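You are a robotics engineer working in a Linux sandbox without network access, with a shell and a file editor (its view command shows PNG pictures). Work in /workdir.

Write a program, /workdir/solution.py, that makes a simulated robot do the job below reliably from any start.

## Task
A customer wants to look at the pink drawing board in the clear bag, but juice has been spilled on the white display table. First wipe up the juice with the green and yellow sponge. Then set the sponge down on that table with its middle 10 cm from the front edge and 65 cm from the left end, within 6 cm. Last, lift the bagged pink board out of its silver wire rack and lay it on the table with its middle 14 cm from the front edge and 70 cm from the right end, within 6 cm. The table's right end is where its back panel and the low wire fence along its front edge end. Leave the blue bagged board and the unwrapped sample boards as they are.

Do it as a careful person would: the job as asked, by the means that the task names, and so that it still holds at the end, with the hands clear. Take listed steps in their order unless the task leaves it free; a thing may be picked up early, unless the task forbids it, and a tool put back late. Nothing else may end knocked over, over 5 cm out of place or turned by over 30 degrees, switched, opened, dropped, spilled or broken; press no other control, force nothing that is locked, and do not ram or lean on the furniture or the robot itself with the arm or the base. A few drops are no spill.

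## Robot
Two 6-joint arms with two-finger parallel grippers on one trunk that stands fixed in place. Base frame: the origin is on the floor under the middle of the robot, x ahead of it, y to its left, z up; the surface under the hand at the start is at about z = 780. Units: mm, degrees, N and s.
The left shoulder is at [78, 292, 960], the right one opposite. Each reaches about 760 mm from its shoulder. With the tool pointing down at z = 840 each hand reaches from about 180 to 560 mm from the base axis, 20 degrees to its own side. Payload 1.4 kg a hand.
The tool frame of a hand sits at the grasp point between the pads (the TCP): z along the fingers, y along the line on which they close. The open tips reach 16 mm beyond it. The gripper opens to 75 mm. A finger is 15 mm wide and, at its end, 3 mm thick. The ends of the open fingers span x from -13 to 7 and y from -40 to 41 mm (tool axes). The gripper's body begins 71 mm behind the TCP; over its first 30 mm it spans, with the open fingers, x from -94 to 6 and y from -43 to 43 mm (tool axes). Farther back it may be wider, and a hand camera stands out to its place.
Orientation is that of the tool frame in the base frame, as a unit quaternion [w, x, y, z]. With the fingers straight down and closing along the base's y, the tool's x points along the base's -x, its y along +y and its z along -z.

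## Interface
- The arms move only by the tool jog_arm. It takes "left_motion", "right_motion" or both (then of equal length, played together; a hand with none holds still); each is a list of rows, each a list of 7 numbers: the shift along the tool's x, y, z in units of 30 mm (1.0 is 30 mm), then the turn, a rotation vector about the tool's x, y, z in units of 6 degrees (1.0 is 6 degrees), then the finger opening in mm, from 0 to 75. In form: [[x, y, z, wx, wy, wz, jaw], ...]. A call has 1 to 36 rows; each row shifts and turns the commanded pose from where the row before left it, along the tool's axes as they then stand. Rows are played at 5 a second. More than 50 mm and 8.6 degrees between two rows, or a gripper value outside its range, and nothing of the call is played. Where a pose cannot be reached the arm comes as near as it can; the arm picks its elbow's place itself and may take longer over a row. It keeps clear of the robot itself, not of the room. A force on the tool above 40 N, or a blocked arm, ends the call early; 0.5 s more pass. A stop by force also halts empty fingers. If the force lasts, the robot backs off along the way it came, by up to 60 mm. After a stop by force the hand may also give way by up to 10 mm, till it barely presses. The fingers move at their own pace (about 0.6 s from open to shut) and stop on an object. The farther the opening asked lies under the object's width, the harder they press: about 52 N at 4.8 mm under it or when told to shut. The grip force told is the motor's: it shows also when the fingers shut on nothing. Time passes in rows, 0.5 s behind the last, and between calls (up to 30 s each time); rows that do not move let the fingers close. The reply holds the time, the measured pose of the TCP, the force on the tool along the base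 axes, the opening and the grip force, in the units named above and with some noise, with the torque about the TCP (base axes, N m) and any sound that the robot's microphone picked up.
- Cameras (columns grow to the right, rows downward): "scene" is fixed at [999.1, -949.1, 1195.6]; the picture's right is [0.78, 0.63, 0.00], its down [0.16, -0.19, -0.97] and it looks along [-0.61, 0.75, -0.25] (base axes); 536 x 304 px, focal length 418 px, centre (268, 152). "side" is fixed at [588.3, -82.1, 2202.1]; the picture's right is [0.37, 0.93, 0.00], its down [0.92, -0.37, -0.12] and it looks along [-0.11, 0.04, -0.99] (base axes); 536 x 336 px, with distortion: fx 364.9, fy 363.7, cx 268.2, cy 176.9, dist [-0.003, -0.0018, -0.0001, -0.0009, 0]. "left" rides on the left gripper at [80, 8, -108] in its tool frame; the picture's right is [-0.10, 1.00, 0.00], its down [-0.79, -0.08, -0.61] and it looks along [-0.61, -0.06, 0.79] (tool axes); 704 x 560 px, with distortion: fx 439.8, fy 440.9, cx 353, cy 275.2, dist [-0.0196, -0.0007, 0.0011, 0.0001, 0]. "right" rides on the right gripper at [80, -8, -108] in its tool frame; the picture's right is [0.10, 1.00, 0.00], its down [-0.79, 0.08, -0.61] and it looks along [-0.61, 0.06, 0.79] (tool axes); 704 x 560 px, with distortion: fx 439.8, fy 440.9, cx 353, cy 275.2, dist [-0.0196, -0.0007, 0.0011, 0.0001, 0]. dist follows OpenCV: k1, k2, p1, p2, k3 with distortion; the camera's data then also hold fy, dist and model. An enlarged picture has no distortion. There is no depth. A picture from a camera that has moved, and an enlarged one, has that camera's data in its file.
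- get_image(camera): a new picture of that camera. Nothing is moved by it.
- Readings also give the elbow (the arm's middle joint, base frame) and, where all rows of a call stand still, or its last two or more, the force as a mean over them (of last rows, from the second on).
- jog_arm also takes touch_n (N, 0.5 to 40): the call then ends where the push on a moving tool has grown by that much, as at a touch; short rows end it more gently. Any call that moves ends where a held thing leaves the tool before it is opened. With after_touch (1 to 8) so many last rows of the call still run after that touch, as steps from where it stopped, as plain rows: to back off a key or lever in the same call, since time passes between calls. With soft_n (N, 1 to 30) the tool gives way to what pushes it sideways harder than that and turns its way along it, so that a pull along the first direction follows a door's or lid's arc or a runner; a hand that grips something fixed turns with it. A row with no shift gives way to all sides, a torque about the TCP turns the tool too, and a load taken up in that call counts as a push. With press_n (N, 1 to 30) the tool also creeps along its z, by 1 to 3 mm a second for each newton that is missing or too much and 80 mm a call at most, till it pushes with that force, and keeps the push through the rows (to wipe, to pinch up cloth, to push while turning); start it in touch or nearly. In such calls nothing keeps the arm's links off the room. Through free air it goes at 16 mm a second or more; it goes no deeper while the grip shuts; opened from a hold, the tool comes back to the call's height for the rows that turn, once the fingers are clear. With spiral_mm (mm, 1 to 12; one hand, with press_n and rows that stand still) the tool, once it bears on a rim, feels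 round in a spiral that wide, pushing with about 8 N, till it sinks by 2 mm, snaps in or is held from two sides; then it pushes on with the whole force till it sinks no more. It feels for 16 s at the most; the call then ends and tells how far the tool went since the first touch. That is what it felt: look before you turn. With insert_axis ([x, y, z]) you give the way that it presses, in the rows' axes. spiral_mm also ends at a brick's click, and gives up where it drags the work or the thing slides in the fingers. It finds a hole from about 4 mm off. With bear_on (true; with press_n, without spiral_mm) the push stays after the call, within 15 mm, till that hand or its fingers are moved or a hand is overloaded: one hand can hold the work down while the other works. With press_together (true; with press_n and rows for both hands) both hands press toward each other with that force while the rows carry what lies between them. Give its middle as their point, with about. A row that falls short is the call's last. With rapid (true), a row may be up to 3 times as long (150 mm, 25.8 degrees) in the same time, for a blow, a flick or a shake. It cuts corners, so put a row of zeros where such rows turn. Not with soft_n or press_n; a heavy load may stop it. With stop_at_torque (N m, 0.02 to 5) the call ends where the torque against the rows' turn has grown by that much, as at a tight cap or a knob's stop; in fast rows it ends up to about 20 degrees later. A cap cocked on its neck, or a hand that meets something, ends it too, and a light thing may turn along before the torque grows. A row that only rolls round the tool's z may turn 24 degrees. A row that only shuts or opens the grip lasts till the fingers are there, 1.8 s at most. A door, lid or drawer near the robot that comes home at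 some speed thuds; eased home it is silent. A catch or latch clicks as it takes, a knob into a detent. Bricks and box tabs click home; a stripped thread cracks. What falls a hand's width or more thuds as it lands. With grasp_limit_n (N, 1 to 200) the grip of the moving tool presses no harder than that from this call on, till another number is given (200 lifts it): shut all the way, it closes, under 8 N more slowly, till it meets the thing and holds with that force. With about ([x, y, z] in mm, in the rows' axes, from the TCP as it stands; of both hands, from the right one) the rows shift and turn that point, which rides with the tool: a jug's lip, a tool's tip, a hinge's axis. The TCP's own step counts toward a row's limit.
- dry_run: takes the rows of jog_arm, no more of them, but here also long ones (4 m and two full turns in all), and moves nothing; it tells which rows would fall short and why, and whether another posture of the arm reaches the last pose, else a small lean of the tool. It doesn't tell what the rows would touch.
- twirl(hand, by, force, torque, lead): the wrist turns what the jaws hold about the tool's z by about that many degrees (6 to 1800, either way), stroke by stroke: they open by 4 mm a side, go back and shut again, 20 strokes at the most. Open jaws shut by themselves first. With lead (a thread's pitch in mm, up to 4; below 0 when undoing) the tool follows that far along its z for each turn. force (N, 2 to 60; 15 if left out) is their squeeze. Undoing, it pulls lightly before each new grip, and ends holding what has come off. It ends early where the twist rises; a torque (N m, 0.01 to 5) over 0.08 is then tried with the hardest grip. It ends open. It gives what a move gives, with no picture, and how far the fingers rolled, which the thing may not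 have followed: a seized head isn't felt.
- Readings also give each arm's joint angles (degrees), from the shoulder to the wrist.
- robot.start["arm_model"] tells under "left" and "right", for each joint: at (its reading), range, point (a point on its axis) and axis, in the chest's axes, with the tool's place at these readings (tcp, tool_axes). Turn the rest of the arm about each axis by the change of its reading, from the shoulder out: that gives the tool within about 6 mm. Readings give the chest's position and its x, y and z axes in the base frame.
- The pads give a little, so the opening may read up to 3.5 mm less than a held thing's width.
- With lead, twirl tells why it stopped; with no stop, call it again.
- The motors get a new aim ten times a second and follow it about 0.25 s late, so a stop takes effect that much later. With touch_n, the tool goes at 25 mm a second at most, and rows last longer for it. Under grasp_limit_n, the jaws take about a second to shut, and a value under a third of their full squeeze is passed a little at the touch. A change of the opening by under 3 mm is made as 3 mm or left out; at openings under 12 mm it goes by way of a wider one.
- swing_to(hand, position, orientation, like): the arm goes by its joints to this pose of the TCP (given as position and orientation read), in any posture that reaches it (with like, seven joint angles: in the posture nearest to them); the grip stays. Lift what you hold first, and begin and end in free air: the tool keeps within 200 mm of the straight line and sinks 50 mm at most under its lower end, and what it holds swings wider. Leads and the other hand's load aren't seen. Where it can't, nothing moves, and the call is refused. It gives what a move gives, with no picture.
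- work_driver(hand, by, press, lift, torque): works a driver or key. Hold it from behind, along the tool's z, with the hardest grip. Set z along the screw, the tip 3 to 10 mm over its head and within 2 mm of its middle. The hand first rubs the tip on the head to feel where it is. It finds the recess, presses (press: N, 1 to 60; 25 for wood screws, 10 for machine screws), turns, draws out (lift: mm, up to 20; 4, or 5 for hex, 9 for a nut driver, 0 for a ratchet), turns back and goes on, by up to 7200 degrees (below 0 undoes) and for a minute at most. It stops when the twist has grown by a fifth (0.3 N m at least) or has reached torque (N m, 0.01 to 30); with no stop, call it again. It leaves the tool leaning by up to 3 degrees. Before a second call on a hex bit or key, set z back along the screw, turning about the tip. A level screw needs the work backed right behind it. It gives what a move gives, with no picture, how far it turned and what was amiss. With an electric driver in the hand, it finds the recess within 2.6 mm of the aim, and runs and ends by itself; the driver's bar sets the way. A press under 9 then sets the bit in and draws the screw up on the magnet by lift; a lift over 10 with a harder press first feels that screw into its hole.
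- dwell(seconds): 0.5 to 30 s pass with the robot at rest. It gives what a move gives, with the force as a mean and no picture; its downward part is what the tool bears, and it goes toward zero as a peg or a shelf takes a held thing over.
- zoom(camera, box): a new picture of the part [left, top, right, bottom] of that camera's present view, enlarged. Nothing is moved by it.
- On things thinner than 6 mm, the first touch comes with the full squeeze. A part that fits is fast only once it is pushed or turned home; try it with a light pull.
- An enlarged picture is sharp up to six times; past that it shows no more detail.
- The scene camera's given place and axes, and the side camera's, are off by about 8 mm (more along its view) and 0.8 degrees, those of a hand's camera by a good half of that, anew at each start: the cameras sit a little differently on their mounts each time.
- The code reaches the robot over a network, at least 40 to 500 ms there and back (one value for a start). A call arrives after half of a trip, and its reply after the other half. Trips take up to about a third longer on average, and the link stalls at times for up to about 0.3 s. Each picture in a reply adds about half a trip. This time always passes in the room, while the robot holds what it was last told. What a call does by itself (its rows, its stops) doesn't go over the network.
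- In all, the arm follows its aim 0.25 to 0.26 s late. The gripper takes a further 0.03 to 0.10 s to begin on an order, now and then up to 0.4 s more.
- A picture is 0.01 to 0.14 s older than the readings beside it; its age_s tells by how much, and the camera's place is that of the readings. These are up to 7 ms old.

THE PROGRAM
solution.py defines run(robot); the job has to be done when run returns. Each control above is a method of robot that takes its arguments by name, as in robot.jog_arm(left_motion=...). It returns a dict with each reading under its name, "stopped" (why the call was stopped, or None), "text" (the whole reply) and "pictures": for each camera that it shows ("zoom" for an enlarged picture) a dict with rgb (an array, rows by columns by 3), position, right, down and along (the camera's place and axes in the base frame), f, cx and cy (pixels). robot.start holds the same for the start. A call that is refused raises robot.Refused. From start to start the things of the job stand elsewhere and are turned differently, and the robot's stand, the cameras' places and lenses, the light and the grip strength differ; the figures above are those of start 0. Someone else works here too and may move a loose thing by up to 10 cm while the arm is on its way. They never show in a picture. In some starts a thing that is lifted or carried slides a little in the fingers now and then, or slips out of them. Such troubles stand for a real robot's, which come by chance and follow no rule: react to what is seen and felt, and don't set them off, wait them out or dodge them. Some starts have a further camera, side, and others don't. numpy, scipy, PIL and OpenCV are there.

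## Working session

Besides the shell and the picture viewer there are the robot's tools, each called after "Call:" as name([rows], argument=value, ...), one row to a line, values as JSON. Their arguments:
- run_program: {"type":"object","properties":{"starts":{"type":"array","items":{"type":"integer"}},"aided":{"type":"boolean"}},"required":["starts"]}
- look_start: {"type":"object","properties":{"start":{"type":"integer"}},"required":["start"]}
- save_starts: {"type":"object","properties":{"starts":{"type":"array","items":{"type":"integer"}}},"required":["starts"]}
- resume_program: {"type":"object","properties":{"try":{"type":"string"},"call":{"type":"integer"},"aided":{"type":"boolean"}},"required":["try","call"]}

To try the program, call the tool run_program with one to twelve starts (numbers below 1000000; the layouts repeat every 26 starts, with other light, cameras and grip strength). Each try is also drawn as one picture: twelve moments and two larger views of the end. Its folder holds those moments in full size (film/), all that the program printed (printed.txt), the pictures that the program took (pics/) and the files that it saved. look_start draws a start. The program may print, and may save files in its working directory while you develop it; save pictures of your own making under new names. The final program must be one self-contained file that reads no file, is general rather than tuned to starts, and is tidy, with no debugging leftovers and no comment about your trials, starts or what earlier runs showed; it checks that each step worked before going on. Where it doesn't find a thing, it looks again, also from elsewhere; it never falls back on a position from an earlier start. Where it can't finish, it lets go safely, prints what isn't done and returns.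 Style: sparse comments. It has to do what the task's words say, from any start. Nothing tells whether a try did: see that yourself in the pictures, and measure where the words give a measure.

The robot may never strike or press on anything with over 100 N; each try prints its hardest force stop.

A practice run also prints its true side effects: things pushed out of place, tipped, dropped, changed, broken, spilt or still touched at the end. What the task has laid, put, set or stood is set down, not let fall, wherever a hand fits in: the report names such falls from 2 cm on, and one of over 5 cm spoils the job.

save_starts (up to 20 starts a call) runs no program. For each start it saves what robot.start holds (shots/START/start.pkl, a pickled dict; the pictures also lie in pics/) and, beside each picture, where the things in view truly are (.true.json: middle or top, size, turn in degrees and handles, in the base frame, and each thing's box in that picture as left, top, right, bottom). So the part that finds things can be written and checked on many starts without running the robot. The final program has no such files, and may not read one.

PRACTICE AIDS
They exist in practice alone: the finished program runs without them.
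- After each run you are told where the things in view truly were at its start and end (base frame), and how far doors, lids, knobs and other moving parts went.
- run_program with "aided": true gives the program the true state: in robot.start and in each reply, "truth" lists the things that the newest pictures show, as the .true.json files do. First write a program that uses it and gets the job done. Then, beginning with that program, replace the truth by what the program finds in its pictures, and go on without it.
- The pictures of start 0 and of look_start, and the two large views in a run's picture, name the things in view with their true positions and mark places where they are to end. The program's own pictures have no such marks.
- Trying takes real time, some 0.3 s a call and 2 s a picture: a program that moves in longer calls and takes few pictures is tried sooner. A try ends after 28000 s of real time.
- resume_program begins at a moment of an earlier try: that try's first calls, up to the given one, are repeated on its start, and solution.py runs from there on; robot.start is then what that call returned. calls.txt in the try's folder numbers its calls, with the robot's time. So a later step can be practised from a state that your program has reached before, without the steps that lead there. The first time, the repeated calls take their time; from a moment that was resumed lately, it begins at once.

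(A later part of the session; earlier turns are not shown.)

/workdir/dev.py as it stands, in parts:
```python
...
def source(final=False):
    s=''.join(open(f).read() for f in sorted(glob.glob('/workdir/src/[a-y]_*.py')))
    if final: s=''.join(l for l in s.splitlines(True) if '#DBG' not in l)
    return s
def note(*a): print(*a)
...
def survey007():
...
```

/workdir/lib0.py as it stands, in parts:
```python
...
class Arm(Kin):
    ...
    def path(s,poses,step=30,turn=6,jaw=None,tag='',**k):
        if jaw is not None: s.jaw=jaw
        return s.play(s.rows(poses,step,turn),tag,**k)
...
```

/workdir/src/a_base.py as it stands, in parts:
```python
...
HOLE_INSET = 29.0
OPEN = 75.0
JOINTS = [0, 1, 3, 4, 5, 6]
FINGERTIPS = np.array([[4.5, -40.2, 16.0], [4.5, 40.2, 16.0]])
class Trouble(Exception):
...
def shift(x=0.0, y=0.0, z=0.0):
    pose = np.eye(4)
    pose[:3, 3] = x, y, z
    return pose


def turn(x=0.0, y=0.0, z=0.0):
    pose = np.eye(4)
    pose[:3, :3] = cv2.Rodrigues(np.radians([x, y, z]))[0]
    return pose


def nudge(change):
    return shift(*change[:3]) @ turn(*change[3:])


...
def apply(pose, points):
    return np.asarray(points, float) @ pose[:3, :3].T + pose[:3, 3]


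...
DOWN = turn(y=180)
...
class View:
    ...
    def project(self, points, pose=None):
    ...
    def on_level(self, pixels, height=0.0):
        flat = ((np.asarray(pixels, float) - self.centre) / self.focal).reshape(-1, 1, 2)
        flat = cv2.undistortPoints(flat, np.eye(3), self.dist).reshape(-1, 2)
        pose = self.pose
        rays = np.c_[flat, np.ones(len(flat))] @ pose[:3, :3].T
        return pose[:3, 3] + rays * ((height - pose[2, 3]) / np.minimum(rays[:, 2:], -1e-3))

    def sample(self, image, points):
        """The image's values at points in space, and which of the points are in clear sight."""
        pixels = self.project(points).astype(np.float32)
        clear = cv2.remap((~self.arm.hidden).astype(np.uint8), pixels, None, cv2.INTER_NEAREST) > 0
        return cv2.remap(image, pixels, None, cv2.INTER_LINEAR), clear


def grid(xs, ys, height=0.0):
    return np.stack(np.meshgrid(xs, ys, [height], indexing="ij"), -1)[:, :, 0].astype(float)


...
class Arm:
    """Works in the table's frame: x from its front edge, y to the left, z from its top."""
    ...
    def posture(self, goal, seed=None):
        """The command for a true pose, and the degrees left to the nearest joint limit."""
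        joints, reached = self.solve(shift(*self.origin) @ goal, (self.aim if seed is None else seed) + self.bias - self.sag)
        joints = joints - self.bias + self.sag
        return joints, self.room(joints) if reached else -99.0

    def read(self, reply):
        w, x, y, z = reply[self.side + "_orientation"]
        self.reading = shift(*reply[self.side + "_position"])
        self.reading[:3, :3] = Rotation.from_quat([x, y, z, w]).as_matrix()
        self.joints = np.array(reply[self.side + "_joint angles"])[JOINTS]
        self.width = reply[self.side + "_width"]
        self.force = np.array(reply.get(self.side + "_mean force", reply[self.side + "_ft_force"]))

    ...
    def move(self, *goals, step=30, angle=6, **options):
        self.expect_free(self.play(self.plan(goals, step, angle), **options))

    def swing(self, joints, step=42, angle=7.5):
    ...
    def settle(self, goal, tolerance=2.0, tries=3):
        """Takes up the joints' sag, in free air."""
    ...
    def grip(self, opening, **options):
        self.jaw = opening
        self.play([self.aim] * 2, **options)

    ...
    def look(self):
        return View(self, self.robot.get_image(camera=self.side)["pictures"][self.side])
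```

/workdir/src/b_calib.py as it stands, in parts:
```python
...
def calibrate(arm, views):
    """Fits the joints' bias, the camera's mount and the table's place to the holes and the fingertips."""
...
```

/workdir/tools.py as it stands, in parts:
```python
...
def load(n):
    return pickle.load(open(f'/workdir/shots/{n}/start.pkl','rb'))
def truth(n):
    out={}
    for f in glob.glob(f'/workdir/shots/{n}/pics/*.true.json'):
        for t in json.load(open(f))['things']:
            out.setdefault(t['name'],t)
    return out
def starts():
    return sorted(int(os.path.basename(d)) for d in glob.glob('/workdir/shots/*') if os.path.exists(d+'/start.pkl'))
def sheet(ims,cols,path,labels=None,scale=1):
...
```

View /workdir/view/a.png

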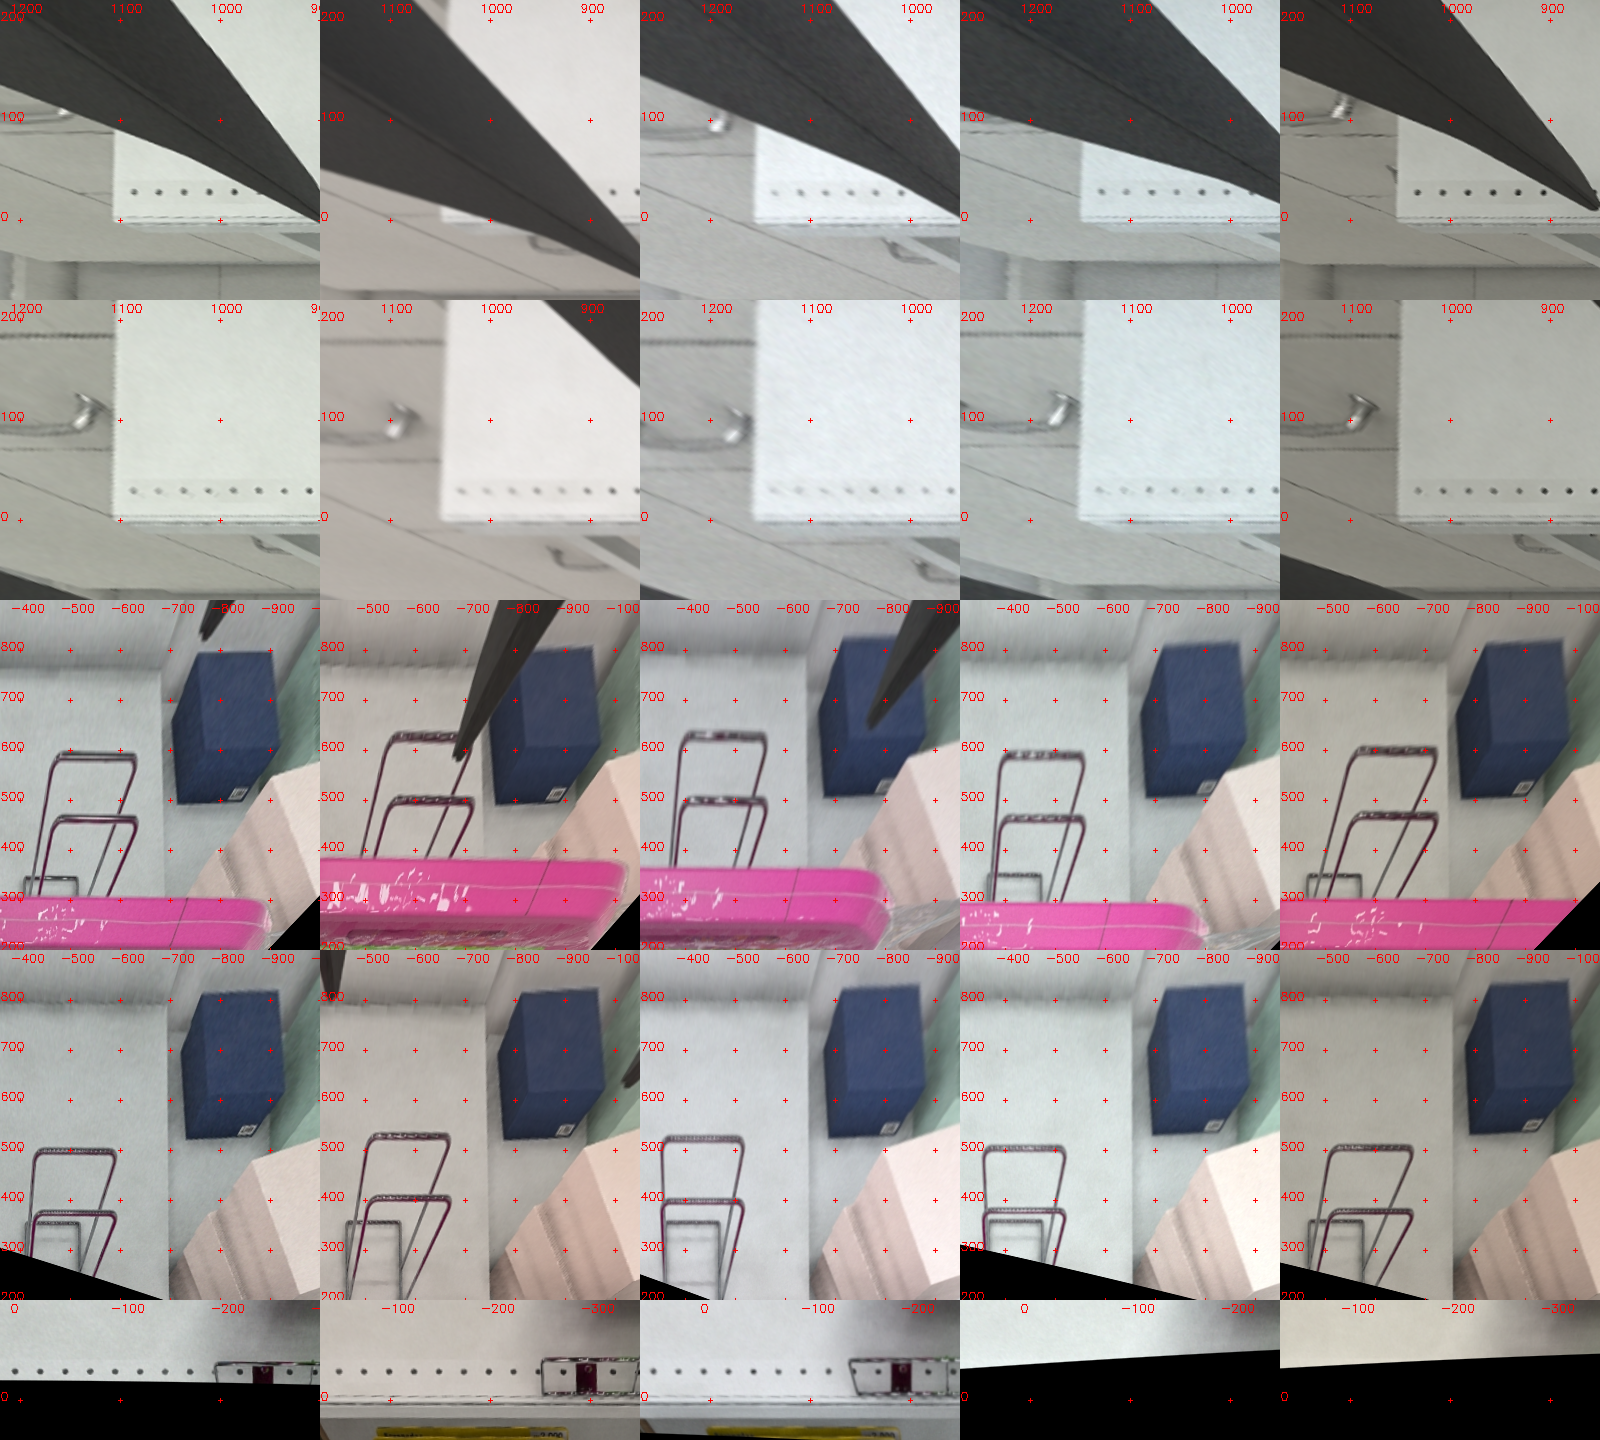

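```bash
cd /workdir; python - <<'E'
from tools import *
np.set_printoptions(precision=0,suppress=True)
for n in starts():
    s=load(n); t=truth(n); print(n,np.array(s['left_position']),np.array(s['right_position']),np.array(s['right_joint angles']),np.array(t['display table front']['top'][:2])-[535,400],np.array(t['sponge']['centre'][:2]))
print(t['sponge']); print(t['bagged drawing board'])
E
```

```text
0 [ 283.  180. 1017.] [ 498. -299.  878.] [-0. 52.  0. 53. 75. 90.  0.] [0. 0.] [493. 415.]
1 [ 232.  494. 1016.] [ 260.  -79. 1018.] [42. 13.  0. 81. 86. 90. 42.] [50.  0.] [478. 265.]
2 [ 226.  499. 1016.] [ 268.  -42. 1017.] [46. 21.  0. 72. 88. 90. 45.] [50.  0.] [558. 373.]
3 [ 310.  244. 1018.] [ 485. -197.  888.] [12. 51.  0. 52. 76. 90. 12.] [ 0. 50.] [435. 353.]
4 [ 246.  479. 1017.] [ 262.  -74. 1018.] [42. 14.  0. 80. 86. 90. 42.] [  0. -50.] [472. 240.]
5 [ 221.  503. 1016.] [ 499. -297.  875.] [ 0. 52.  0. 53. 74. 90. -0.] [0. 0.] [484. 380.]
7 [ 197.  521. 1018.] [ 486. -196.  888.] [12. 51.  0. 52. 76. 90. 12.] [ 0. 50.] [476. 465.]
8 [ 228.  498. 1018.] [ 264.  -63. 1018.] [44. 17.  0. 76. 87. 90. 44.] [0. 0.] [442. 285.]
9 [ 203.  509. 1018.] [ 486. -197.  886.] [12. 52.  0. 52. 76. 90. 12.] [ 0. 50.] [436. 346.]
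10 [ 321.  231. 1018.] [ 263.  -69. 1019.] [43. 15.  0. 78. 86. 90. 43.] [0. 0.] [489. 256.]
11 [ 195.  521. 1017.] [ 485. -196.  888.] [12. 51.  0. 52. 76. 90. 12.] [ 0. 50.] [438. 474.]
12 [ 200.  517. 1019.] [ 486. -196.  888.] [12. 51.  0. 52. 76. 90. 12.] [ 0. 50.] [484. 416.]
14 [ 244.  482. 1016.] [ 254. -102. 1019.] [40.  8.  0. 87. 84. 90. 40.] [ 50. -50.] [506. 294.]
15 [ 229.  497. 1018.] [ 259.  -80. 1018.] [42. 14.  0. 81. 86. 90. 42.] [0. 0.] [437. 287.]
16 [ 243.  485. 1017.] [ 266.  -60. 1018.] [44. 18.  0. 75. 88. 90. 44.] [ 50. -50.] [545. 333.]
17 [ 220.  498. 1016.] [ 270.  -54. 1019.] [44. 18.  0. 74. 87. 90. 44.] [0. 0.] [495. 359.]
18 [ 331.  255. 1018.] [ 499. -299.  878.] [ 0. 52.  0. 53. 74. 90.  0.] [0. 0.] [462. 313.]
19 [ 240.  488. 1018.] [ 258.  -95. 1018.] [41. 10.  0. 85. 85. 91. 40.] [  0. -50.] [439. 331.]
20 [ 205.  517. 1017.] [ 237. -463. 1035.] [-36.   1.   0.  91.  88.  90. -36.] [50. 50.] [486. 455.]
21 [ 239.  484. 1017.] [ 254. -100. 1018.] [40.  9.  0. 86. 85. 90. 40.] [ 50. -50.] [531. 341.]
23 [ 334.  283. 1019.] [ 271.  -41. 1017.] [46. 21.  0. 71. 87. 90. 45.] [ 0. 50.] [464. 349.]
24 [ 248.  480. 1017.] [ 255.  -96. 1019.] [40. 10.  0. 85. 85. 90. 40.] [  0. -50.] [464. 233.]
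25 [ 232.  498. 1017.] [ 261.  -77. 1018.] [42. 14.  0. 81. 86. 90. 42.] [0. 0.] [480. 266.]
26 [ 220.  509. 1017.] [ 265.  -66. 1018.] [43. 16.  0. 77. 87. 90. 43.] [0. 0.] [493. 415.]
27 [ 232.  494. 1016.] [ 257.  -90. 1018.] [41. 11.  0. 84. 85. 90. 41.] [50.  0.] [478. 265.]
32 [ 309.  292. 1018.] [ 484. -192.  888.] [13. 51.  0. 52. 76. 89. 12.] [ 0. 50.] [435. 393.]
{'name': 'sponge', 'centre': [435.0, 393.0, 796.0], 'corners': [[481.0, 422.0, 809.0], [426.0, 446.0, 783.0], [389.0, 364.0, 783.0], [444.0, 340.0, 783.0]], 'top_z': 812.0, 'box': [326, 157, 355, 179]}
{'name': 'bagged drawing board', 'centre': [417.0, -377.0, 908.0], 'size': [458.0, 291.0, 36.0], 'yaw': -91.0, 'tilt': 128, 'foot_top_z': [779.0, 1038.0], 'box': [54, 164, 199, 249]}
```

```bash
cd /workdir; cat > src/c_find.py <<'E'


# ---------------------------------------------------------------- finding things

def colours(view):
    """Hue (degrees), saturation and brightness, with the table's white as the reference."""
    pixels = view.rgb[::4, ::4].reshape(-1, 3).astype(np.float32)
    plain = pixels[pixels.min(1) > 0.75 * pixels.max(1)]
    white = np.median(plain[plain.sum(1) >= np.percentile(plain.sum(1), 70)], axis=0)
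    return cv2.cvtColor(cv2.GaussianBlur(view.rgb.astype(np.float32) / white, (0, 0), 0.8), cv2.COLOR_RGB2HSV)


def tinted(hsv, hues, saturation, brightness=(0.1, 9)):
    return (((hsv[..., 0] - hues[0]) % 360 < (hues[1] - hues[0]) % 360) & (hsv[..., 1] > saturation)
            & (hsv[..., 2] > brightness[0]) & (hsv[..., 2] < brightness[1]))


def blobs(mask, least):
    count, labels, stats, _ = cv2.connectedComponentsWithStats(mask.astype(np.uint8))
    return [labels == k for k in 1 + np.argsort(-stats[1:, 4]) if stats[k, 4] >= least]


def table_end(view, way, depths):
    """The y at which the white top gives way to something darker, going outward from the camera."""
    ys = view.pose[1, 3] + way * np.arange(0, 700, 2.0)
    grey, clear = view.sample(view.rgb.mean(2), grid(np.arange(*depths, 3.0), ys))
    shown = clear.mean(0) > 0.5
    profile = np.array([np.median(grey[clear[:, k], k]) if shown[k] else np.nan for k in range(len(ys))])
    windows = np.lib.stride_tricks.sliding_window_view(profile, 13)
    drop = np.nan_to_num(1 - np.median(windows[:, 8:], axis=1) / np.median(windows[:, :5], axis=1))
    steps = np.flatnonzero(drop > 0.05)
    if not len(steps):
        return None
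    first = steps[0] + 4
    return ys[first + np.nanargmin(np.diff(profile[first:first + 10]))] + way


def juice(view, xs, ys):
    """Which points of a patch of the table are wet, and which are in clear sight."""
    hsv = colours(view)
    wet, clear = view.sample(tinted(hsv, (15, 43), 0.12, (0.6, 9)).astype(np.float32), grid(xs, ys))
    return cv2.morphologyEx(((wet > 0.5) & clear).astype(np.uint8), cv2.MORPH_OPEN, np.ones((3, 3))) > 0, clear


def find_spill(view):
    xs, ys = np.arange(10, 280, 2.0), np.arange(-300, 800, 2.0)
    wet, clear = juice(view, xs, ys)
    for blob in blobs(wet, 150)[:1]:
        if clear[ndimage.binary_dilation(blob, iterations=4)].all():
            return grid(xs, ys)[blob]
    return None


def rim(view, blob):
    """Pixels on a blob's outer edge that are not cut off by the gripper or the picture's border."""
    contour = max(cv2.findContours(blob.astype(np.uint8), cv2.RETR_EXTERNAL, cv2.CHAIN_APPROX_NONE)[0], key=len)[:, 0]
    free = ndimage.binary_erosion(~view.arm.hidden, iterations=2)[contour[:, 1], contour[:, 0]]
    outer = outside(contour, contour) > -1.5
    pixels = contour[free & outer].astype(float)
    return pixels[::len(pixels) // 120 + 1]


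def outside(pixels, corners):
    """How far each pixel lies outside the convex hull of the corners."""
    hull = corners[cv2.convexHull(np.float32(corners), returnPoints=False)[:, 0]].astype(float)
    sides = np.roll(hull, -1, axis=0) - hull
    normals = sides[:, ::-1] * [1, -1] / np.maximum(np.linalg.norm(sides, axis=1, keepdims=True), 1e-9)
    return (pixels @ normals.T - (normals * hull).sum(1)).max(1)


def slab(outline, thickness):
    """The corners of a flat body from the right half of its outline."""
    return np.array([[side * x, y, face * thickness / 2] for x, y in outline for side in (1, -1) for face in (1, -1)])


def fit_body(corners, rims, guess, spread):
    """The pose at which a convex body's outline meets the rims seen, and the misfit in mm."""
    cameras = [view.pose for view, _ in rims]
    scales = [np.linalg.norm(camera[:3, 3] - guess[:3, 3]) / view.focal[0] for camera, (view, _) in zip(cameras, rims)]

    def misses(values):
        body = apply(guess @ nudge(values * spread), corners)
        return np.concatenate([scale * (outside(pixels, view.project(body, camera)) + 0.5)
                               for (view, pixels), camera, scale in zip(rims, cameras, scales)])

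    values = np.zeros(6)
    for loss in ("soft_l1", "cauchy"):
        values = least_squares(lambda v: np.r_[misses(v), 2 * v], values, loss=loss, f_scale=2, max_nfev=40).x
    return guess @ nudge(values * spread), np.percentile(np.abs(misses(values)), 70)


def filled(view, blob, body):
    """The share of a body's outline that a blob fills, and the share that is in sight."""
    outline = cv2.convexHull(view.project(body).astype(np.int32))
    shown = (cv2.fillConvexPoly(np.zeros(blob.shape, np.uint8), outline, 1) > 0) & ~view.arm.hidden
    return (blob & shown).sum() / max(shown.sum(), 1), shown.sum() / max(cv2.contourArea(outline), 1)


def find_sponge(view):
    """The sponge's pose (x along its length) and its width and height as it lies."""
    hsv = colours(view)
    green = tinted(hsv, (85, 160), 0.2, (0.1, 0.7))
    mask = (green | tinted(hsv, (42, 85), 0.35, (0.1, 1.0))) & ~view.arm.hidden
    found = []
    for blob in blobs(cv2.morphologyEx(mask.astype(np.uint8), cv2.MORPH_OPEN, np.ones((3, 3))), 500)[:8]:
        points = view.on_level(np.argwhere(blob)[::7, ::-1], SPONGE[2] / 2)[:, :2]
        middle, sides, angle = cv2.minAreaRect(np.float32(points))
        pixels = rim(view, blob)
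        if not (-15 < middle[0] < 330 and 30 < min(sides) and max(sides) < 170 and len(pixels) > 30):
            continue
        for width, height in (SPONGE[1:], SPONGE[:0:-1]):
            x, y = SPONGE[0] / 2, width / 2
            corners = slab([(x, y - 4), (x - 4, y), (x, 4 - y), (x - 4, -y)], height)
            for yaw in (angle, angle + 90):
                guess = shift(*middle, height / 2) @ turn(z=yaw)
                pose, misfit = fit_body(corners, [(view, pixels)], guess, np.array([50, 50, 2, 0, 0, 45]))
                share, shown = filled(view, blob, apply(pose, corners))
                if misfit < 2.5 and share > 0.75 and shown > 0.7:
                    found.append((misfit + (height > width), pose, width, height))
    note('sponge', [(round(m, 1), p[:3, 3], round(np.degrees(np.arctan2(p[1, 0], p[0, 0]))), w) for m, p, w, h in found])  #DBG
    return min(found, key=lambda fit: fit[0])[1:] if found else None
E
python - <<'E'
s=open('/workdir/src/a_base.py').read()
s=s.replace("OPEN = 75.0\n","SPONGE = (90.0, 60.0, 32.0)\nOPEN = 75.0\n")
open('/workdir/src/a_base.py','w').write(s)
E
cat > /tmp/t.py <<'E'
import sys; sys.path.insert(0,'/workdir')
from dev import *
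import dev; dev.note=lambda *a:None
f=lambda v: None if v is None else round(float(v))
for name,T,arms,V in survey007():
    tab=np.array(T['display table front']['top'])-[140,400,0]; dy=tab[1]
    for sel in([0,1,4,6,7,8,9],[11,12,13,14,15,16,17]): calibrate(V[sel[0]].arm,[V[i] for i in sel])
    print(name,'left end',[f(table_end(V[i],1,(45,200))-dy) if table_end(V[i],1,(45,200)) else None for i in (1,2,10)],'right',[f(table_end(V[i],-1,(400,740))-dy) if table_end(V[i],-1,(400,740)) else None for i in (18,19,20)])
    S=[find_spill(v) for v in V]; print('  spill',[(i,*(s.mean(0)[:2]-[0,dy]).round().tolist(),len(s)) for i,s in enumerate(S) if s is not None])
    c=np.array(T['sponge']['centre'])-tab*[1,0,1]; t=time.time()
    S=[find_sponge(v) for v in V]; print('  sponge',[(i,*(s[0][:3,3]-c).round().tolist(),round(np.degrees(np.arctan2(s[0][1,0],s[0][0,0])))%180,int(s[1])) for i,s in enumerate(S) if s is not None],time.time()-t)
E
python /tmp/t.py
```

```text
_start0 left end [None, None, 1107] right [-684, -694, -690]
  spill [(0, 115.0, 155.0, 1064), (3, 115.0, 152.0, 1064), (4, 115.0, 153.0, 1044), (6, 115.0, 155.0, 1069), (8, 114.0, 156.0, 1047), (9, 114.0, 154.0, 1054), (11, 114.0, 151.0, 1080), (15, 114.0, 148.0, 1057), (17, 115.0, 149.0, 1059)]
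  sponge [(0, -4.0, 4.0, 4.0, 176, 60), (1, -7.0, 6.0, 9.0, 177, 60), (2, -1.0, 8.0, -0.0, 177, 60), (3, -5.0, 3.0, 8.0, 177, 60), (4, -1.0, 2.0, 1.0, 176, 60), (7, -3.0, 2.0, 5.0, 176, 60), (8, -1.0, 5.0, -0.0, 176, 60), (11, 25.0, 44.0, -28.0, 176, 60), (12, 6.0, 10.0, -8.0, 176, 60), (13, 9.0, 19.0, -13.0, 176, 60), (14, 11.0, 13.0, -11.0, 176, 60), (15, 17.0, 35.0, -21.0, 176, 60)] 1.934532880783081
start14 left end [None, None, 1096] right [-685, -692, -686]
  spill [(0, 113.0, 146.0, 1054), (3, 114.0, 143.0, 1063), (6, 115.0, 148.0, 1064), (7, 115.0, 149.0, 1039), (8, 113.0, 149.0, 1038), (11, 114.0, 146.0, 1071), (14, 112.0, 144.0, 1021), (17, 114.0, 145.0, 1064)]
  sponge [(0, -2.0, -4.0, 1.0, 135, 60), (1, 75.0, -14.0, -87.0, 135, 32), (4, 142.0, 18.0, -151.0, 48, 32), (5, 2.0, -5.0, -1.0, 134, 60), (6, -5.0, 0.0, 9.0, 136, 60), (7, -2.0, -3.0, 3.0, 136, 60), (8, 1.0, -2.0, -3.0, 135, 60), (9, -2.0, -4.0, 2.0, 136, 60), (11, 7.0, 11.0, -10.0, 134, 60), (12, 97.0, 137.0, -112.0, 45, 60), (15, 9.0, 8.0, -11.0, 134, 60), (17, 31.0, 33.0, -27.0, 136, 60)] 1.9480922222137451
start20 left end [None, None, 1106] right [-433, -696, -692]
  spill [(0, 115.0, 151.0, 1058), (4, 115.0, 151.0, 1044), (6, 114.0, 153.0, 1054), (7, 115.0, 152.0, 1056), (8, 115.0, 153.0, 1054), (9, 114.0, 151.0, 1054), (11, 115.0, 153.0, 1076), (17, 115.0, 152.0, 1077)]
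  sponge [(0, -3.0, -1.0, 4.0, 119, 60), (1, -5.0, 2.0, 6.0, 119, 60), (2, -5.0, 5.0, 4.0, 119, 60), (3, -4.0, 1.0, 6.0, 119, 60), (4, 85.0, 63.0, -100.0, 30, 60), (8, -1.0, 3.0, -0.0, 119, 60), (12, 22.0, 30.0, -22.0, 119, 60), (13, 11.0, 26.0, -13.0, 120, 60)] 1.4921612739562988
_start3 left end [None, None, 1098] right [-694, -703, -700]
  spill [(0, 115.0, 148.0, 1046), (3, 115.0, 146.0, 1052), (4, 115.0, 146.0, 1041), (6, 115.0, 149.0, 1050), (7, 115.0, 148.0, 1050), (8, 114.0, 149.0, 1038), (11, 114.0, 147.0, 1084), (15, 115.0, 147.0, 1072), (17, 114.0, 142.0, 1056)]
  sponge [(0, -5.0, -3.0, 8.0, 47, 60), (3, -5.0, -1.0, 10.0, 47, 60), (4, -3.0, -8.0, 7.0, 46, 60), (7, -4.0, -8.0, 13.0, 47, 60), (8, -3.0, -2.0, 3.0, 48, 60), (11, 18.0, 32.0, -25.0, 46, 60), (12, 7.0, 7.0, -8.0, 45, 60), (13, 8.0, 16.0, -13.0, 46, 60), (15, 12.0, 24.0, -17.0, 45, 60)] 1.6284382343292236
_start4 left end [None, None, 1100] right [-693, -704, -701]
  spill [(0, 115.0, 149.0, 1070), (6, 115.0, 151.0, 1087), (8, 115.0, 151.0, 1064), (9, 114.0, 150.0, 1056), (11, 115.0, 148.0, 1089), (12, 115.0, 148.0, 1072), (13, 114.0, 148.0, 1066), (14, 115.0, 148.0, 1085), (15, 115.0, 148.0, 1086), (17, 117.0, 145.0, 1070)]
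  sponge [(0, -5.0, 0.0, 5.0, 158, 60), (3, -4.0, 3.0, 6.0, 159, 60), (4, -5.0, -2.0, 6.0, 158, 60), (5, -1.0, -3.0, 2.0, 158, 60), (6, -4.0, 5.0, 8.0, 159, 60), (7, -5.0, -1.0, 9.0, 159, 60), (8, -0.0, 2.0, -0.0, 158, 60), (9, -5.0, -1.0, 5.0, 158, 60), (11, 5.0, 7.0, -8.0, 159, 60), (12, 92.0, 114.0, -118.0, 66, 60), (15, 7.0, 10.0, -10.0, 159, 60), (17, 11.0, 7.0, -10.0, 158, 60)] 1.777965784072876
```

```bash
cd /workdir; sed -i 's/np.array(\[50, 50, 2, 0, 0, 45\])/np.array([50, 50, 0, 0, 0, 45])/' src/c_find.py
cat > /tmp/t.py <<'E'
import sys; sys.path.insert(0,'/workdir')
from dev import *
import dev; dev.note=lambda *a:None
ims=[]
for name,T,arms,V in survey007():
    tab=np.array(T['display table front']['top'])-[140,400,0]; dy=tab[1]
    for sel in([0,1,4,6,7,8,9],[11,12,13,14,15,16,17]): calibrate(V[sel[0]].arm,[V[i] for i in sel])
    c=np.array(T['sponge']['centre'])-tab*[1,0,1]; t=time.time()
    S=[find_sponge(v) for v in V]; print('  sponge',[(i,*(s[0][:2,3]-c[:2]).round().tolist(),round(np.degrees(np.arctan2(s[0][1,0],s[0][0,0])))%180,int(s[1])) for i,s in enumerate(S) if s is not None],time.time()-t)
    for i in (0,3):
        if S[i] is None: continue
        v=V[i]; im=v.rgb.copy(); x,y=45,30; px=v.project(apply(S[i][0],slab([(x,y-4),(x-4,y),(x,4-y),(x-4,-y)],32)))
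        hsv=colours(v); m=tinted(hsv,(85,160),0.2,(0.1,0.7))|tinted(hsv,(42,85),0.35,(0.1,1.0))
        im=cv2.resize(im,None,fx=2,fy=2,interpolation=cv2.INTER_CUBIC); m=cv2.resize(m.astype('u1'),None,fx=2,fy=2,interpolation=0)
        im[cv2.morphologyEx(m,cv2.MORPH_GRADIENT,np.ones((2,2)))>0]=(0,0,255)
        cv2.polylines(im,[cv2.convexHull((px*2+.5).round().astype('i4'))],True,(255,0,0),1)
        u=(px.mean(0)*2).astype(int); ims.append(im[max(u[1]-150,0):u[1]+150,max(u[0]-150,0):u[0]+150])
sheet(ims,5,'view/a.png')
E
python /tmp/t.py
```

```text
  sponge [(0, -1.0, 5.0, 176, 60), (1, -1.0, 4.0, 177, 60), (2, -1.0, 8.0, 177, 60), (3, -1.0, 3.0, 177, 60), (4, -0.0, 3.0, 177, 60), (7, -1.0, 5.0, 177, 60), (8, -2.0, 5.0, 176, 60), (11, -2.0, 2.0, 173, 60), (12, -2.0, -0.0, 176, 60), (13, -1.0, 0.0, 177, 60), (14, -3.0, -2.0, 173, 60)] 1.8607561588287354
  sponge [(0, -1.0, -4.0, 135, 60), (5, 1.0, -6.0, 134, 60), (6, -0.0, -1.0, 135, 60), (7, -0.0, -2.0, 136, 60), (8, -2.0, -2.0, 135, 60), (9, -1.0, -4.0, 136, 60), (11, -1.0, -3.0, 135, 60), (12, 0.0, 17.0, 42, 60), (15, -1.0, -9.0, 136, 60)] 1.8396031856536865
  sponge [(0, -0.0, 1.0, 119, 60), (1, -0.0, 2.0, 119, 60), (2, -2.0, 4.0, 119, 60), (3, 0.0, 1.0, 119, 60), (8, -1.0, 3.0, 119, 60), (12, -0.0, 3.0, 118, 60), (13, 0.0, 5.0, 120, 60)] 1.3914785385131836
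  sponge [(0, -0.0, -2.0, 48, 60), (3, -1.0, -4.0, 47, 60), (4, 0.0, -3.0, 46, 60), (7, -0.0, -2.0, 47, 60), (8, -1.0, -1.0, 48, 60), (11, -0.0, -1.0, 47, 60), (12, 0.0, -2.0, 46, 60), (13, -0.0, -1.0, 47, 60), (15, 0.0, -2.0, 47, 60)] 1.674121379852295
  sponge [(0, -1.0, -1.0, 157, 60), (3, -1.0, -1.0, 160, 60), (4, -1.0, -1.0, 158, 60), (5, 1.0, -1.0, 159, 60), (6, -1.0, 2.0, 160, 60), (7, -0.0, 1.0, 159, 60), (8, -1.0, 2.0, 158, 60), (9, -1.0, 0.0, 158, 60), (11, -1.0, -3.0, 159, 60), (15, -2.0, -3.0, 158, 60), (17, 1.0, -6.0, 158, 60)] 1.7297511100769043
```

View /workdir/view/a.png

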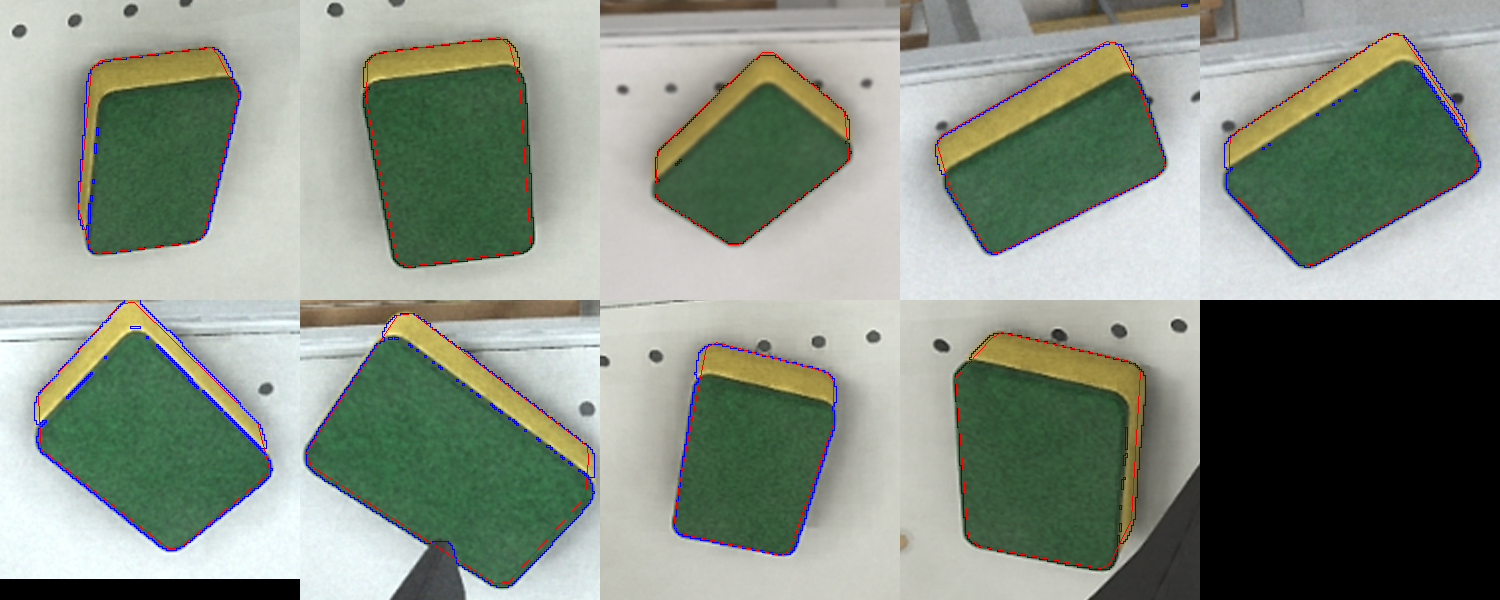

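```bash
cd /workdir; python - <<'E'
s=open('src/c_find.py').read()
s=s.replace('''    mask = (green | tinted(hsv, (42, 85), 0.35, (0.1, 1.0))) & ~view.arm.hidden
    found = []
    for blob in blobs(cv2.morphologyEx(mask.astype(np.uint8), cv2.MORPH_OPEN, np.ones((3, 3))), 500)[:8]:''','''    mask = (green | tinted(hsv, (42, 85), 0.35, (0.1, 1.0))) & (view.depths(0) > -30) & (view.depths(SPONGE[2]) < 400)
    found = []
    for blob in blobs(tidy(mask) & ~view.arm.hidden, 500)[:8]:''')
s=s.replace('''def blobs(''','''def tidy(mask):
    return ndimage.binary_closing(ndimage.binary_opening(mask, np.ones((3, 3))), np.ones((5, 5)))


def blobs(''')
open('src/c_find.py','w').write(s)
s=open('src/a_base.py').read()
s=s.replace('''    def sample(''','''    def depths(self, height):
        """For each pixel, the x at which its ray meets a level."""
        pixels = grid(*(np.arange(2, size, 4) for size in self.size))[..., :2].transpose(1, 0, 2)
        coarse = self.on_level(pixels, height)[:, 0].reshape(pixels.shape[:2])
        return cv2.resize(coarse, tuple(self.size.tolist()))

    def sample(''')
open('src/a_base.py','w').write(s)
E
cat > src/d_job.py <<'E'


# ---------------------------------------------------------------- the job

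PARK = {"left": (-60, 0, 90, 70, 90, 0), "right": (0, -25, 80, 80, 90, 0)}
SURVEY = {
    "left": [(-60, 30, 50, 70, 90, -10), (-40, 20, 65, 75, 110, -10), (-35, 15, 85, 75, 75, -65),
             (50, 0, 100, 60, 115, -95), (25, 25, 75, 75, 100, 55), (10, 20, 85, 75, 100, -15),
             (0, -10, 90, 80, 90, 0)],
    "right": [(-25, 0, 55, 82, 90, 0), (25, -30, 75, 75, 75, -100), (45, 30, 60, 70, 110, -75),
              (55, 5, 95, 45, 110, -95), (45, -15, 85, 82, 90, 0), (55, 0, 85, 82, 90, 55),
              (45, 10, 100, 50, 75, 95), (20, 0, 75, 80, 65, 30)],
}


def leaning(heading, lean):
    """The tool leaning outward from straight down, with its camera on the near side."""
    return turn(z=heading) @ turn(y=-lean) @ DOWN


def heading_of(pose):
    return np.degrees(np.arctan2(pose[1, 0], pose[0, 0]))


def raise_hand(arm):
    arm.jaw = OPEN
    place = shift(*arm.pose[:3, 3])
    if place[2, 3] < 170:
        arm.move(shift(40, 0, 60) @ place @ leaning(0, 15), shift(20, 0, 240) @ place @ leaning(0, 35))
    arm.swing(np.r_[arm.joints[0], PARK[arm.side][1:]])
    arm.swing(PARK[arm.side])


def survey(arm):
    views = []
    for joints in SURVEY[arm.side]:
        arm.swing(joints)
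        views.append(arm.look())
    if not calibrate(arm, views):
        raise Trouble("the table's front edge was not found")
    return views
E
cat > src/z_dev.py <<'E'


import pickle, traceback, time as _time
np.set_printoptions(precision=1, suppress=True, linewidth=250)
_dbg = open('dbg.txt', 'w'); _log = []; _state = {'n': 0}
def note(*a):
    print('[%d]' % _state['n'], *a, file=_dbg, flush=True)
def keep(tag, *a):
    _log.append((tag, *a))
def told(*names):
    for t in _state.get('truth', []):
        if t['name'] in names:
            note('   truth', {k: v for k, v in t.items() if k not in ('box', 'size')})
def true_of(name):
    return [t for t in _state['all'].values() if t['name'] == name][0]
class Recorder:
    def __init__(s, robot):
        s._r = robot; s.start = robot.start; s.Refused = robot.Refused
        _state['all'] = {t['name']: t for t in robot.start.get('truth', [])}
        _log.append(('start', robot.start))
    def __getattr__(s, name):
        def call(**k):
            r = getattr(s._r, name)(**k); _state['n'] += 1
            if r.get('pictures') and 'truth' in r:
                _state['truth'] = r['truth']; _state['all'].update({t['name']: t for t in r['truth']})
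            extra = [l for l in r['text'].split('\n') if name == 'jog_arm' and not l.startswith(('left_', 'right_', 'clock', 'chest')) and 'joints allow' not in l]
            if extra: note('   text', extra)
            _log.append((name, k, r, _state['n']))
            return r
        return call
_run = run
def run(robot):
    try:
        _run(Recorder(robot))
    except Exception:
        note(traceback.format_exc()); print(traceback.format_exc()[-600:])
    finally:
        note('cpu', _time.process_time())
        pickle.dump(_log, open('log.pkl', 'wb'))
E
cat > build.py <<'E'
import sys, dev
if len(sys.argv)>1 and sys.argv[1]=='final': s=dev.source(True)
else: s=dev.source()+''.join(open(f).read() for f in sys.argv[1:])+open('/workdir/src/z_dev.py').read()
compile(s,'solution.py','exec'); open('/workdir/solution.py','w').write(s); print(len(s.splitlines()),'lines')
E
cat > exp/e5.py <<'E'

def run(robot):
    left, right = Arm(robot, 'left'), Arm(robot, 'right')
    raise_hand(right)
    left.swing(PARK['left'])
    rv = survey(right)
    note('right end', table_end(rv[0], -1, (400, 740)))
    right.swing(SURVEY['right'][4])
    right.swing(PARK['right'])
    lv = survey(left)
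    end = table_end(lv[0], 1, (45, 200)); note('left end', end)
    spill = find_spill(lv[-1]); c = spill.mean(0); note('spill', c, np.ptp(spill, axis=0))
    pose, width, height = find_sponge(lv[-1])
    told('sponge')
    def grasp(pose):
        best = []
        for lean in (20,):
            for flip in (0, 180):
                g = shift(*pose[:2, 3], 25) @ leaning(heading_of(pose) + flip, lean)
                q, room = left.posture(g, np.array([0, 45, 65, 70, 90, 0.])); q2, r2 = left.posture(shift(z=100) @ g, q)
                note('cand', lean, flip, q, room, r2)
                best.append((min(room, r2, 10) - abs(q[5]) / 100, g, q2))
        return max(best, key=lambda b: b[0])[1:]
    g, q = grasp(pose)
    left.swing(q)
    pose, width, height = find_sponge(left.look()); g, q = grasp(pose)
    left.move(shift(z=45) @ g); left.settle(shift(z=45) @ g)
    find_sponge(left.look())
    left.move(g, step=15)
    left.look()
    left.grip(0, grasp_limit_n=20); left.grip(0); left.look(); told('sponge')
    left.move(shift(z=50) @ g); left.look(); told('sponge')
    h = heading_of(shift() @ np.diag([1, 1, 1, 1])) 
    W = lambda x, y, z: shift(x, y, z) @ leaning(-10, 20)
    left.move(W(c[0], c[1] + 90, 75))
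    left.move(W(c[0], c[1] + 90, 35), step=15)
    for z in (30, 25, 20, 15, 10, 5):
        left.move(W(c[0], c[1] + 90, z)); left.grip(0)
    left.look(); told('sponge')
    right.swing(SURVEY['right'][4])
    for k in range(3):
        left.move(W(c[0], c[1] - 70, 5), step=15)
        left.look(); told('sponge')
        left.move(W(c[0], c[1] - 70, 60)); left.move(W(c[0], c[1] + 200, 80))
        v = right.look(); wet, clear = juice(v, c[0] + np.arange(-90, 90, 2.), c[1] + np.arange(-130, 100, 2.)); note('wet', wet.sum() * 4, clear.mean())
        if k < 2:
            left.move(W(c[0], c[1] + 90, 40)); left.move(W(c[0], c[1] + 90, 5), step=15)
    G = lambda z: shift(100, end - 650, z) @ leaning(10, 20)
    left.move(G(70)); left.move(G(22), step=10); left.grip(OPEN); left.move(G(120)); left.look(); told('sponge')
E
python build.py exp/e5.py
```

```text
620 lines
```

Call:
run_program(starts=[0], aided=true)

```text
start 0: the program ran to its end; ended at 57 s after 38 calls; force stops 0; side effects: sponge was laid on the spill, not wiped over it; picture: runs/008_start0/film.png
truly, at the start (base frame, mm): sponge middle [493.0, 415.0, 796.0]; display table front top [535.0, 400.0, 780.0], turned -90.0 degrees; bagged drawing board middle [418.0, -422.0, 908.0], turned -90.0 degrees; three-hoop board rack middle [583.0, -466.0, 864.0], turned -90.0 degrees; header card middle [421.0, -674.0, 922.0], turned to 14.2 degrees (shut 0.0, open 90.0); small gift box lid middle [770.0, -25.0, 848.0], turned -86.0 degrees; small gift box middle [770.0, -25.0, 819.0], turned -86.0 degrees; carded letter set middle [406.0, -108.0, 524.0], turned -90.0 degrees; carded letter set middle [393.0, -104.0, 524.0], turned -90.0 degrees; carded letter set middle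 [381.0, -100.0, 524.0], turned -90.0 degrees; carded letter set middle [368.0, -108.0, 524.0], turned -90.0 degrees; carded blue doodle pad middle [480.0, -528.0, 527.0], turned -126.0 degrees; carded letter set middle [356.0, -104.0, 524.0], turned -90.0 degrees; carded blue doodle pad middle [411.0, -514.0, 527.0], turned -126.0 degrees; carded letter set middle [343.0, -100.0, 524.0], turned -90.0 degrees
truly, at the end (base frame, mm): sponge middle [493.0, 415.0, 796.0]; display table front top [535.0, 400.0, 780.0], turned -90.0 degrees; bagged drawing board middle [418.0, -422.0, 908.0], turned -90.0 degrees; eraser slider middle [689.0, 445.0, 810.0], slid to 0.0 (shut 0.0, open 250.0); round magnet stamp middle [757.0, 503.0, 807.0], turned 90.0 degrees; square magnet stamp middle [805.0, 507.0, 807.0], turned 90.0 degrees; sample drawing board middle [820.0, 320.0, 795.0], turned -90.0 degrees; triangle magnet stamp middle [853.0, 503.0, 807.0], turned 90.0 degrees; sample doodle pad middle [772.0, 686.0, 788.0], turned -90.0 degrees; magnet pen middle [810.0, 143.0, 805.0], turned 0.0 degrees; leaf picture middle [343.0, 220.0, 534.0], turned -90.0 degrees
truly, parts that move: header card turns from 0 (shut) to 90 (open) degrees: 14.2 at the start, 14.2 to 14.2 on the way, 14.2 at the end; eraser slider slides from 0 (shut) to 250 (open) mm: 0 at the start, 0 to 0 on the way, 0 at the end; doodle pad slider slides from 0 (shut) to 126 (open) mm: 0 at the start, 0 to 0 on the way, 0 at the end
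Traceback (most recent call last):
  File "solution.py", line 615, in run
    _run(Recorder(robot))
    ~~~~^^^^^^^^^^^^^^^^^
  File "solution.py", line 558, in run
    pose, width, height = find_sponge(left.look()); g, q = grasp(pose)
    ^^^^^^^^^^^^^^^^^^^
TypeError: cannot unpack non-iterable NoneType object
```

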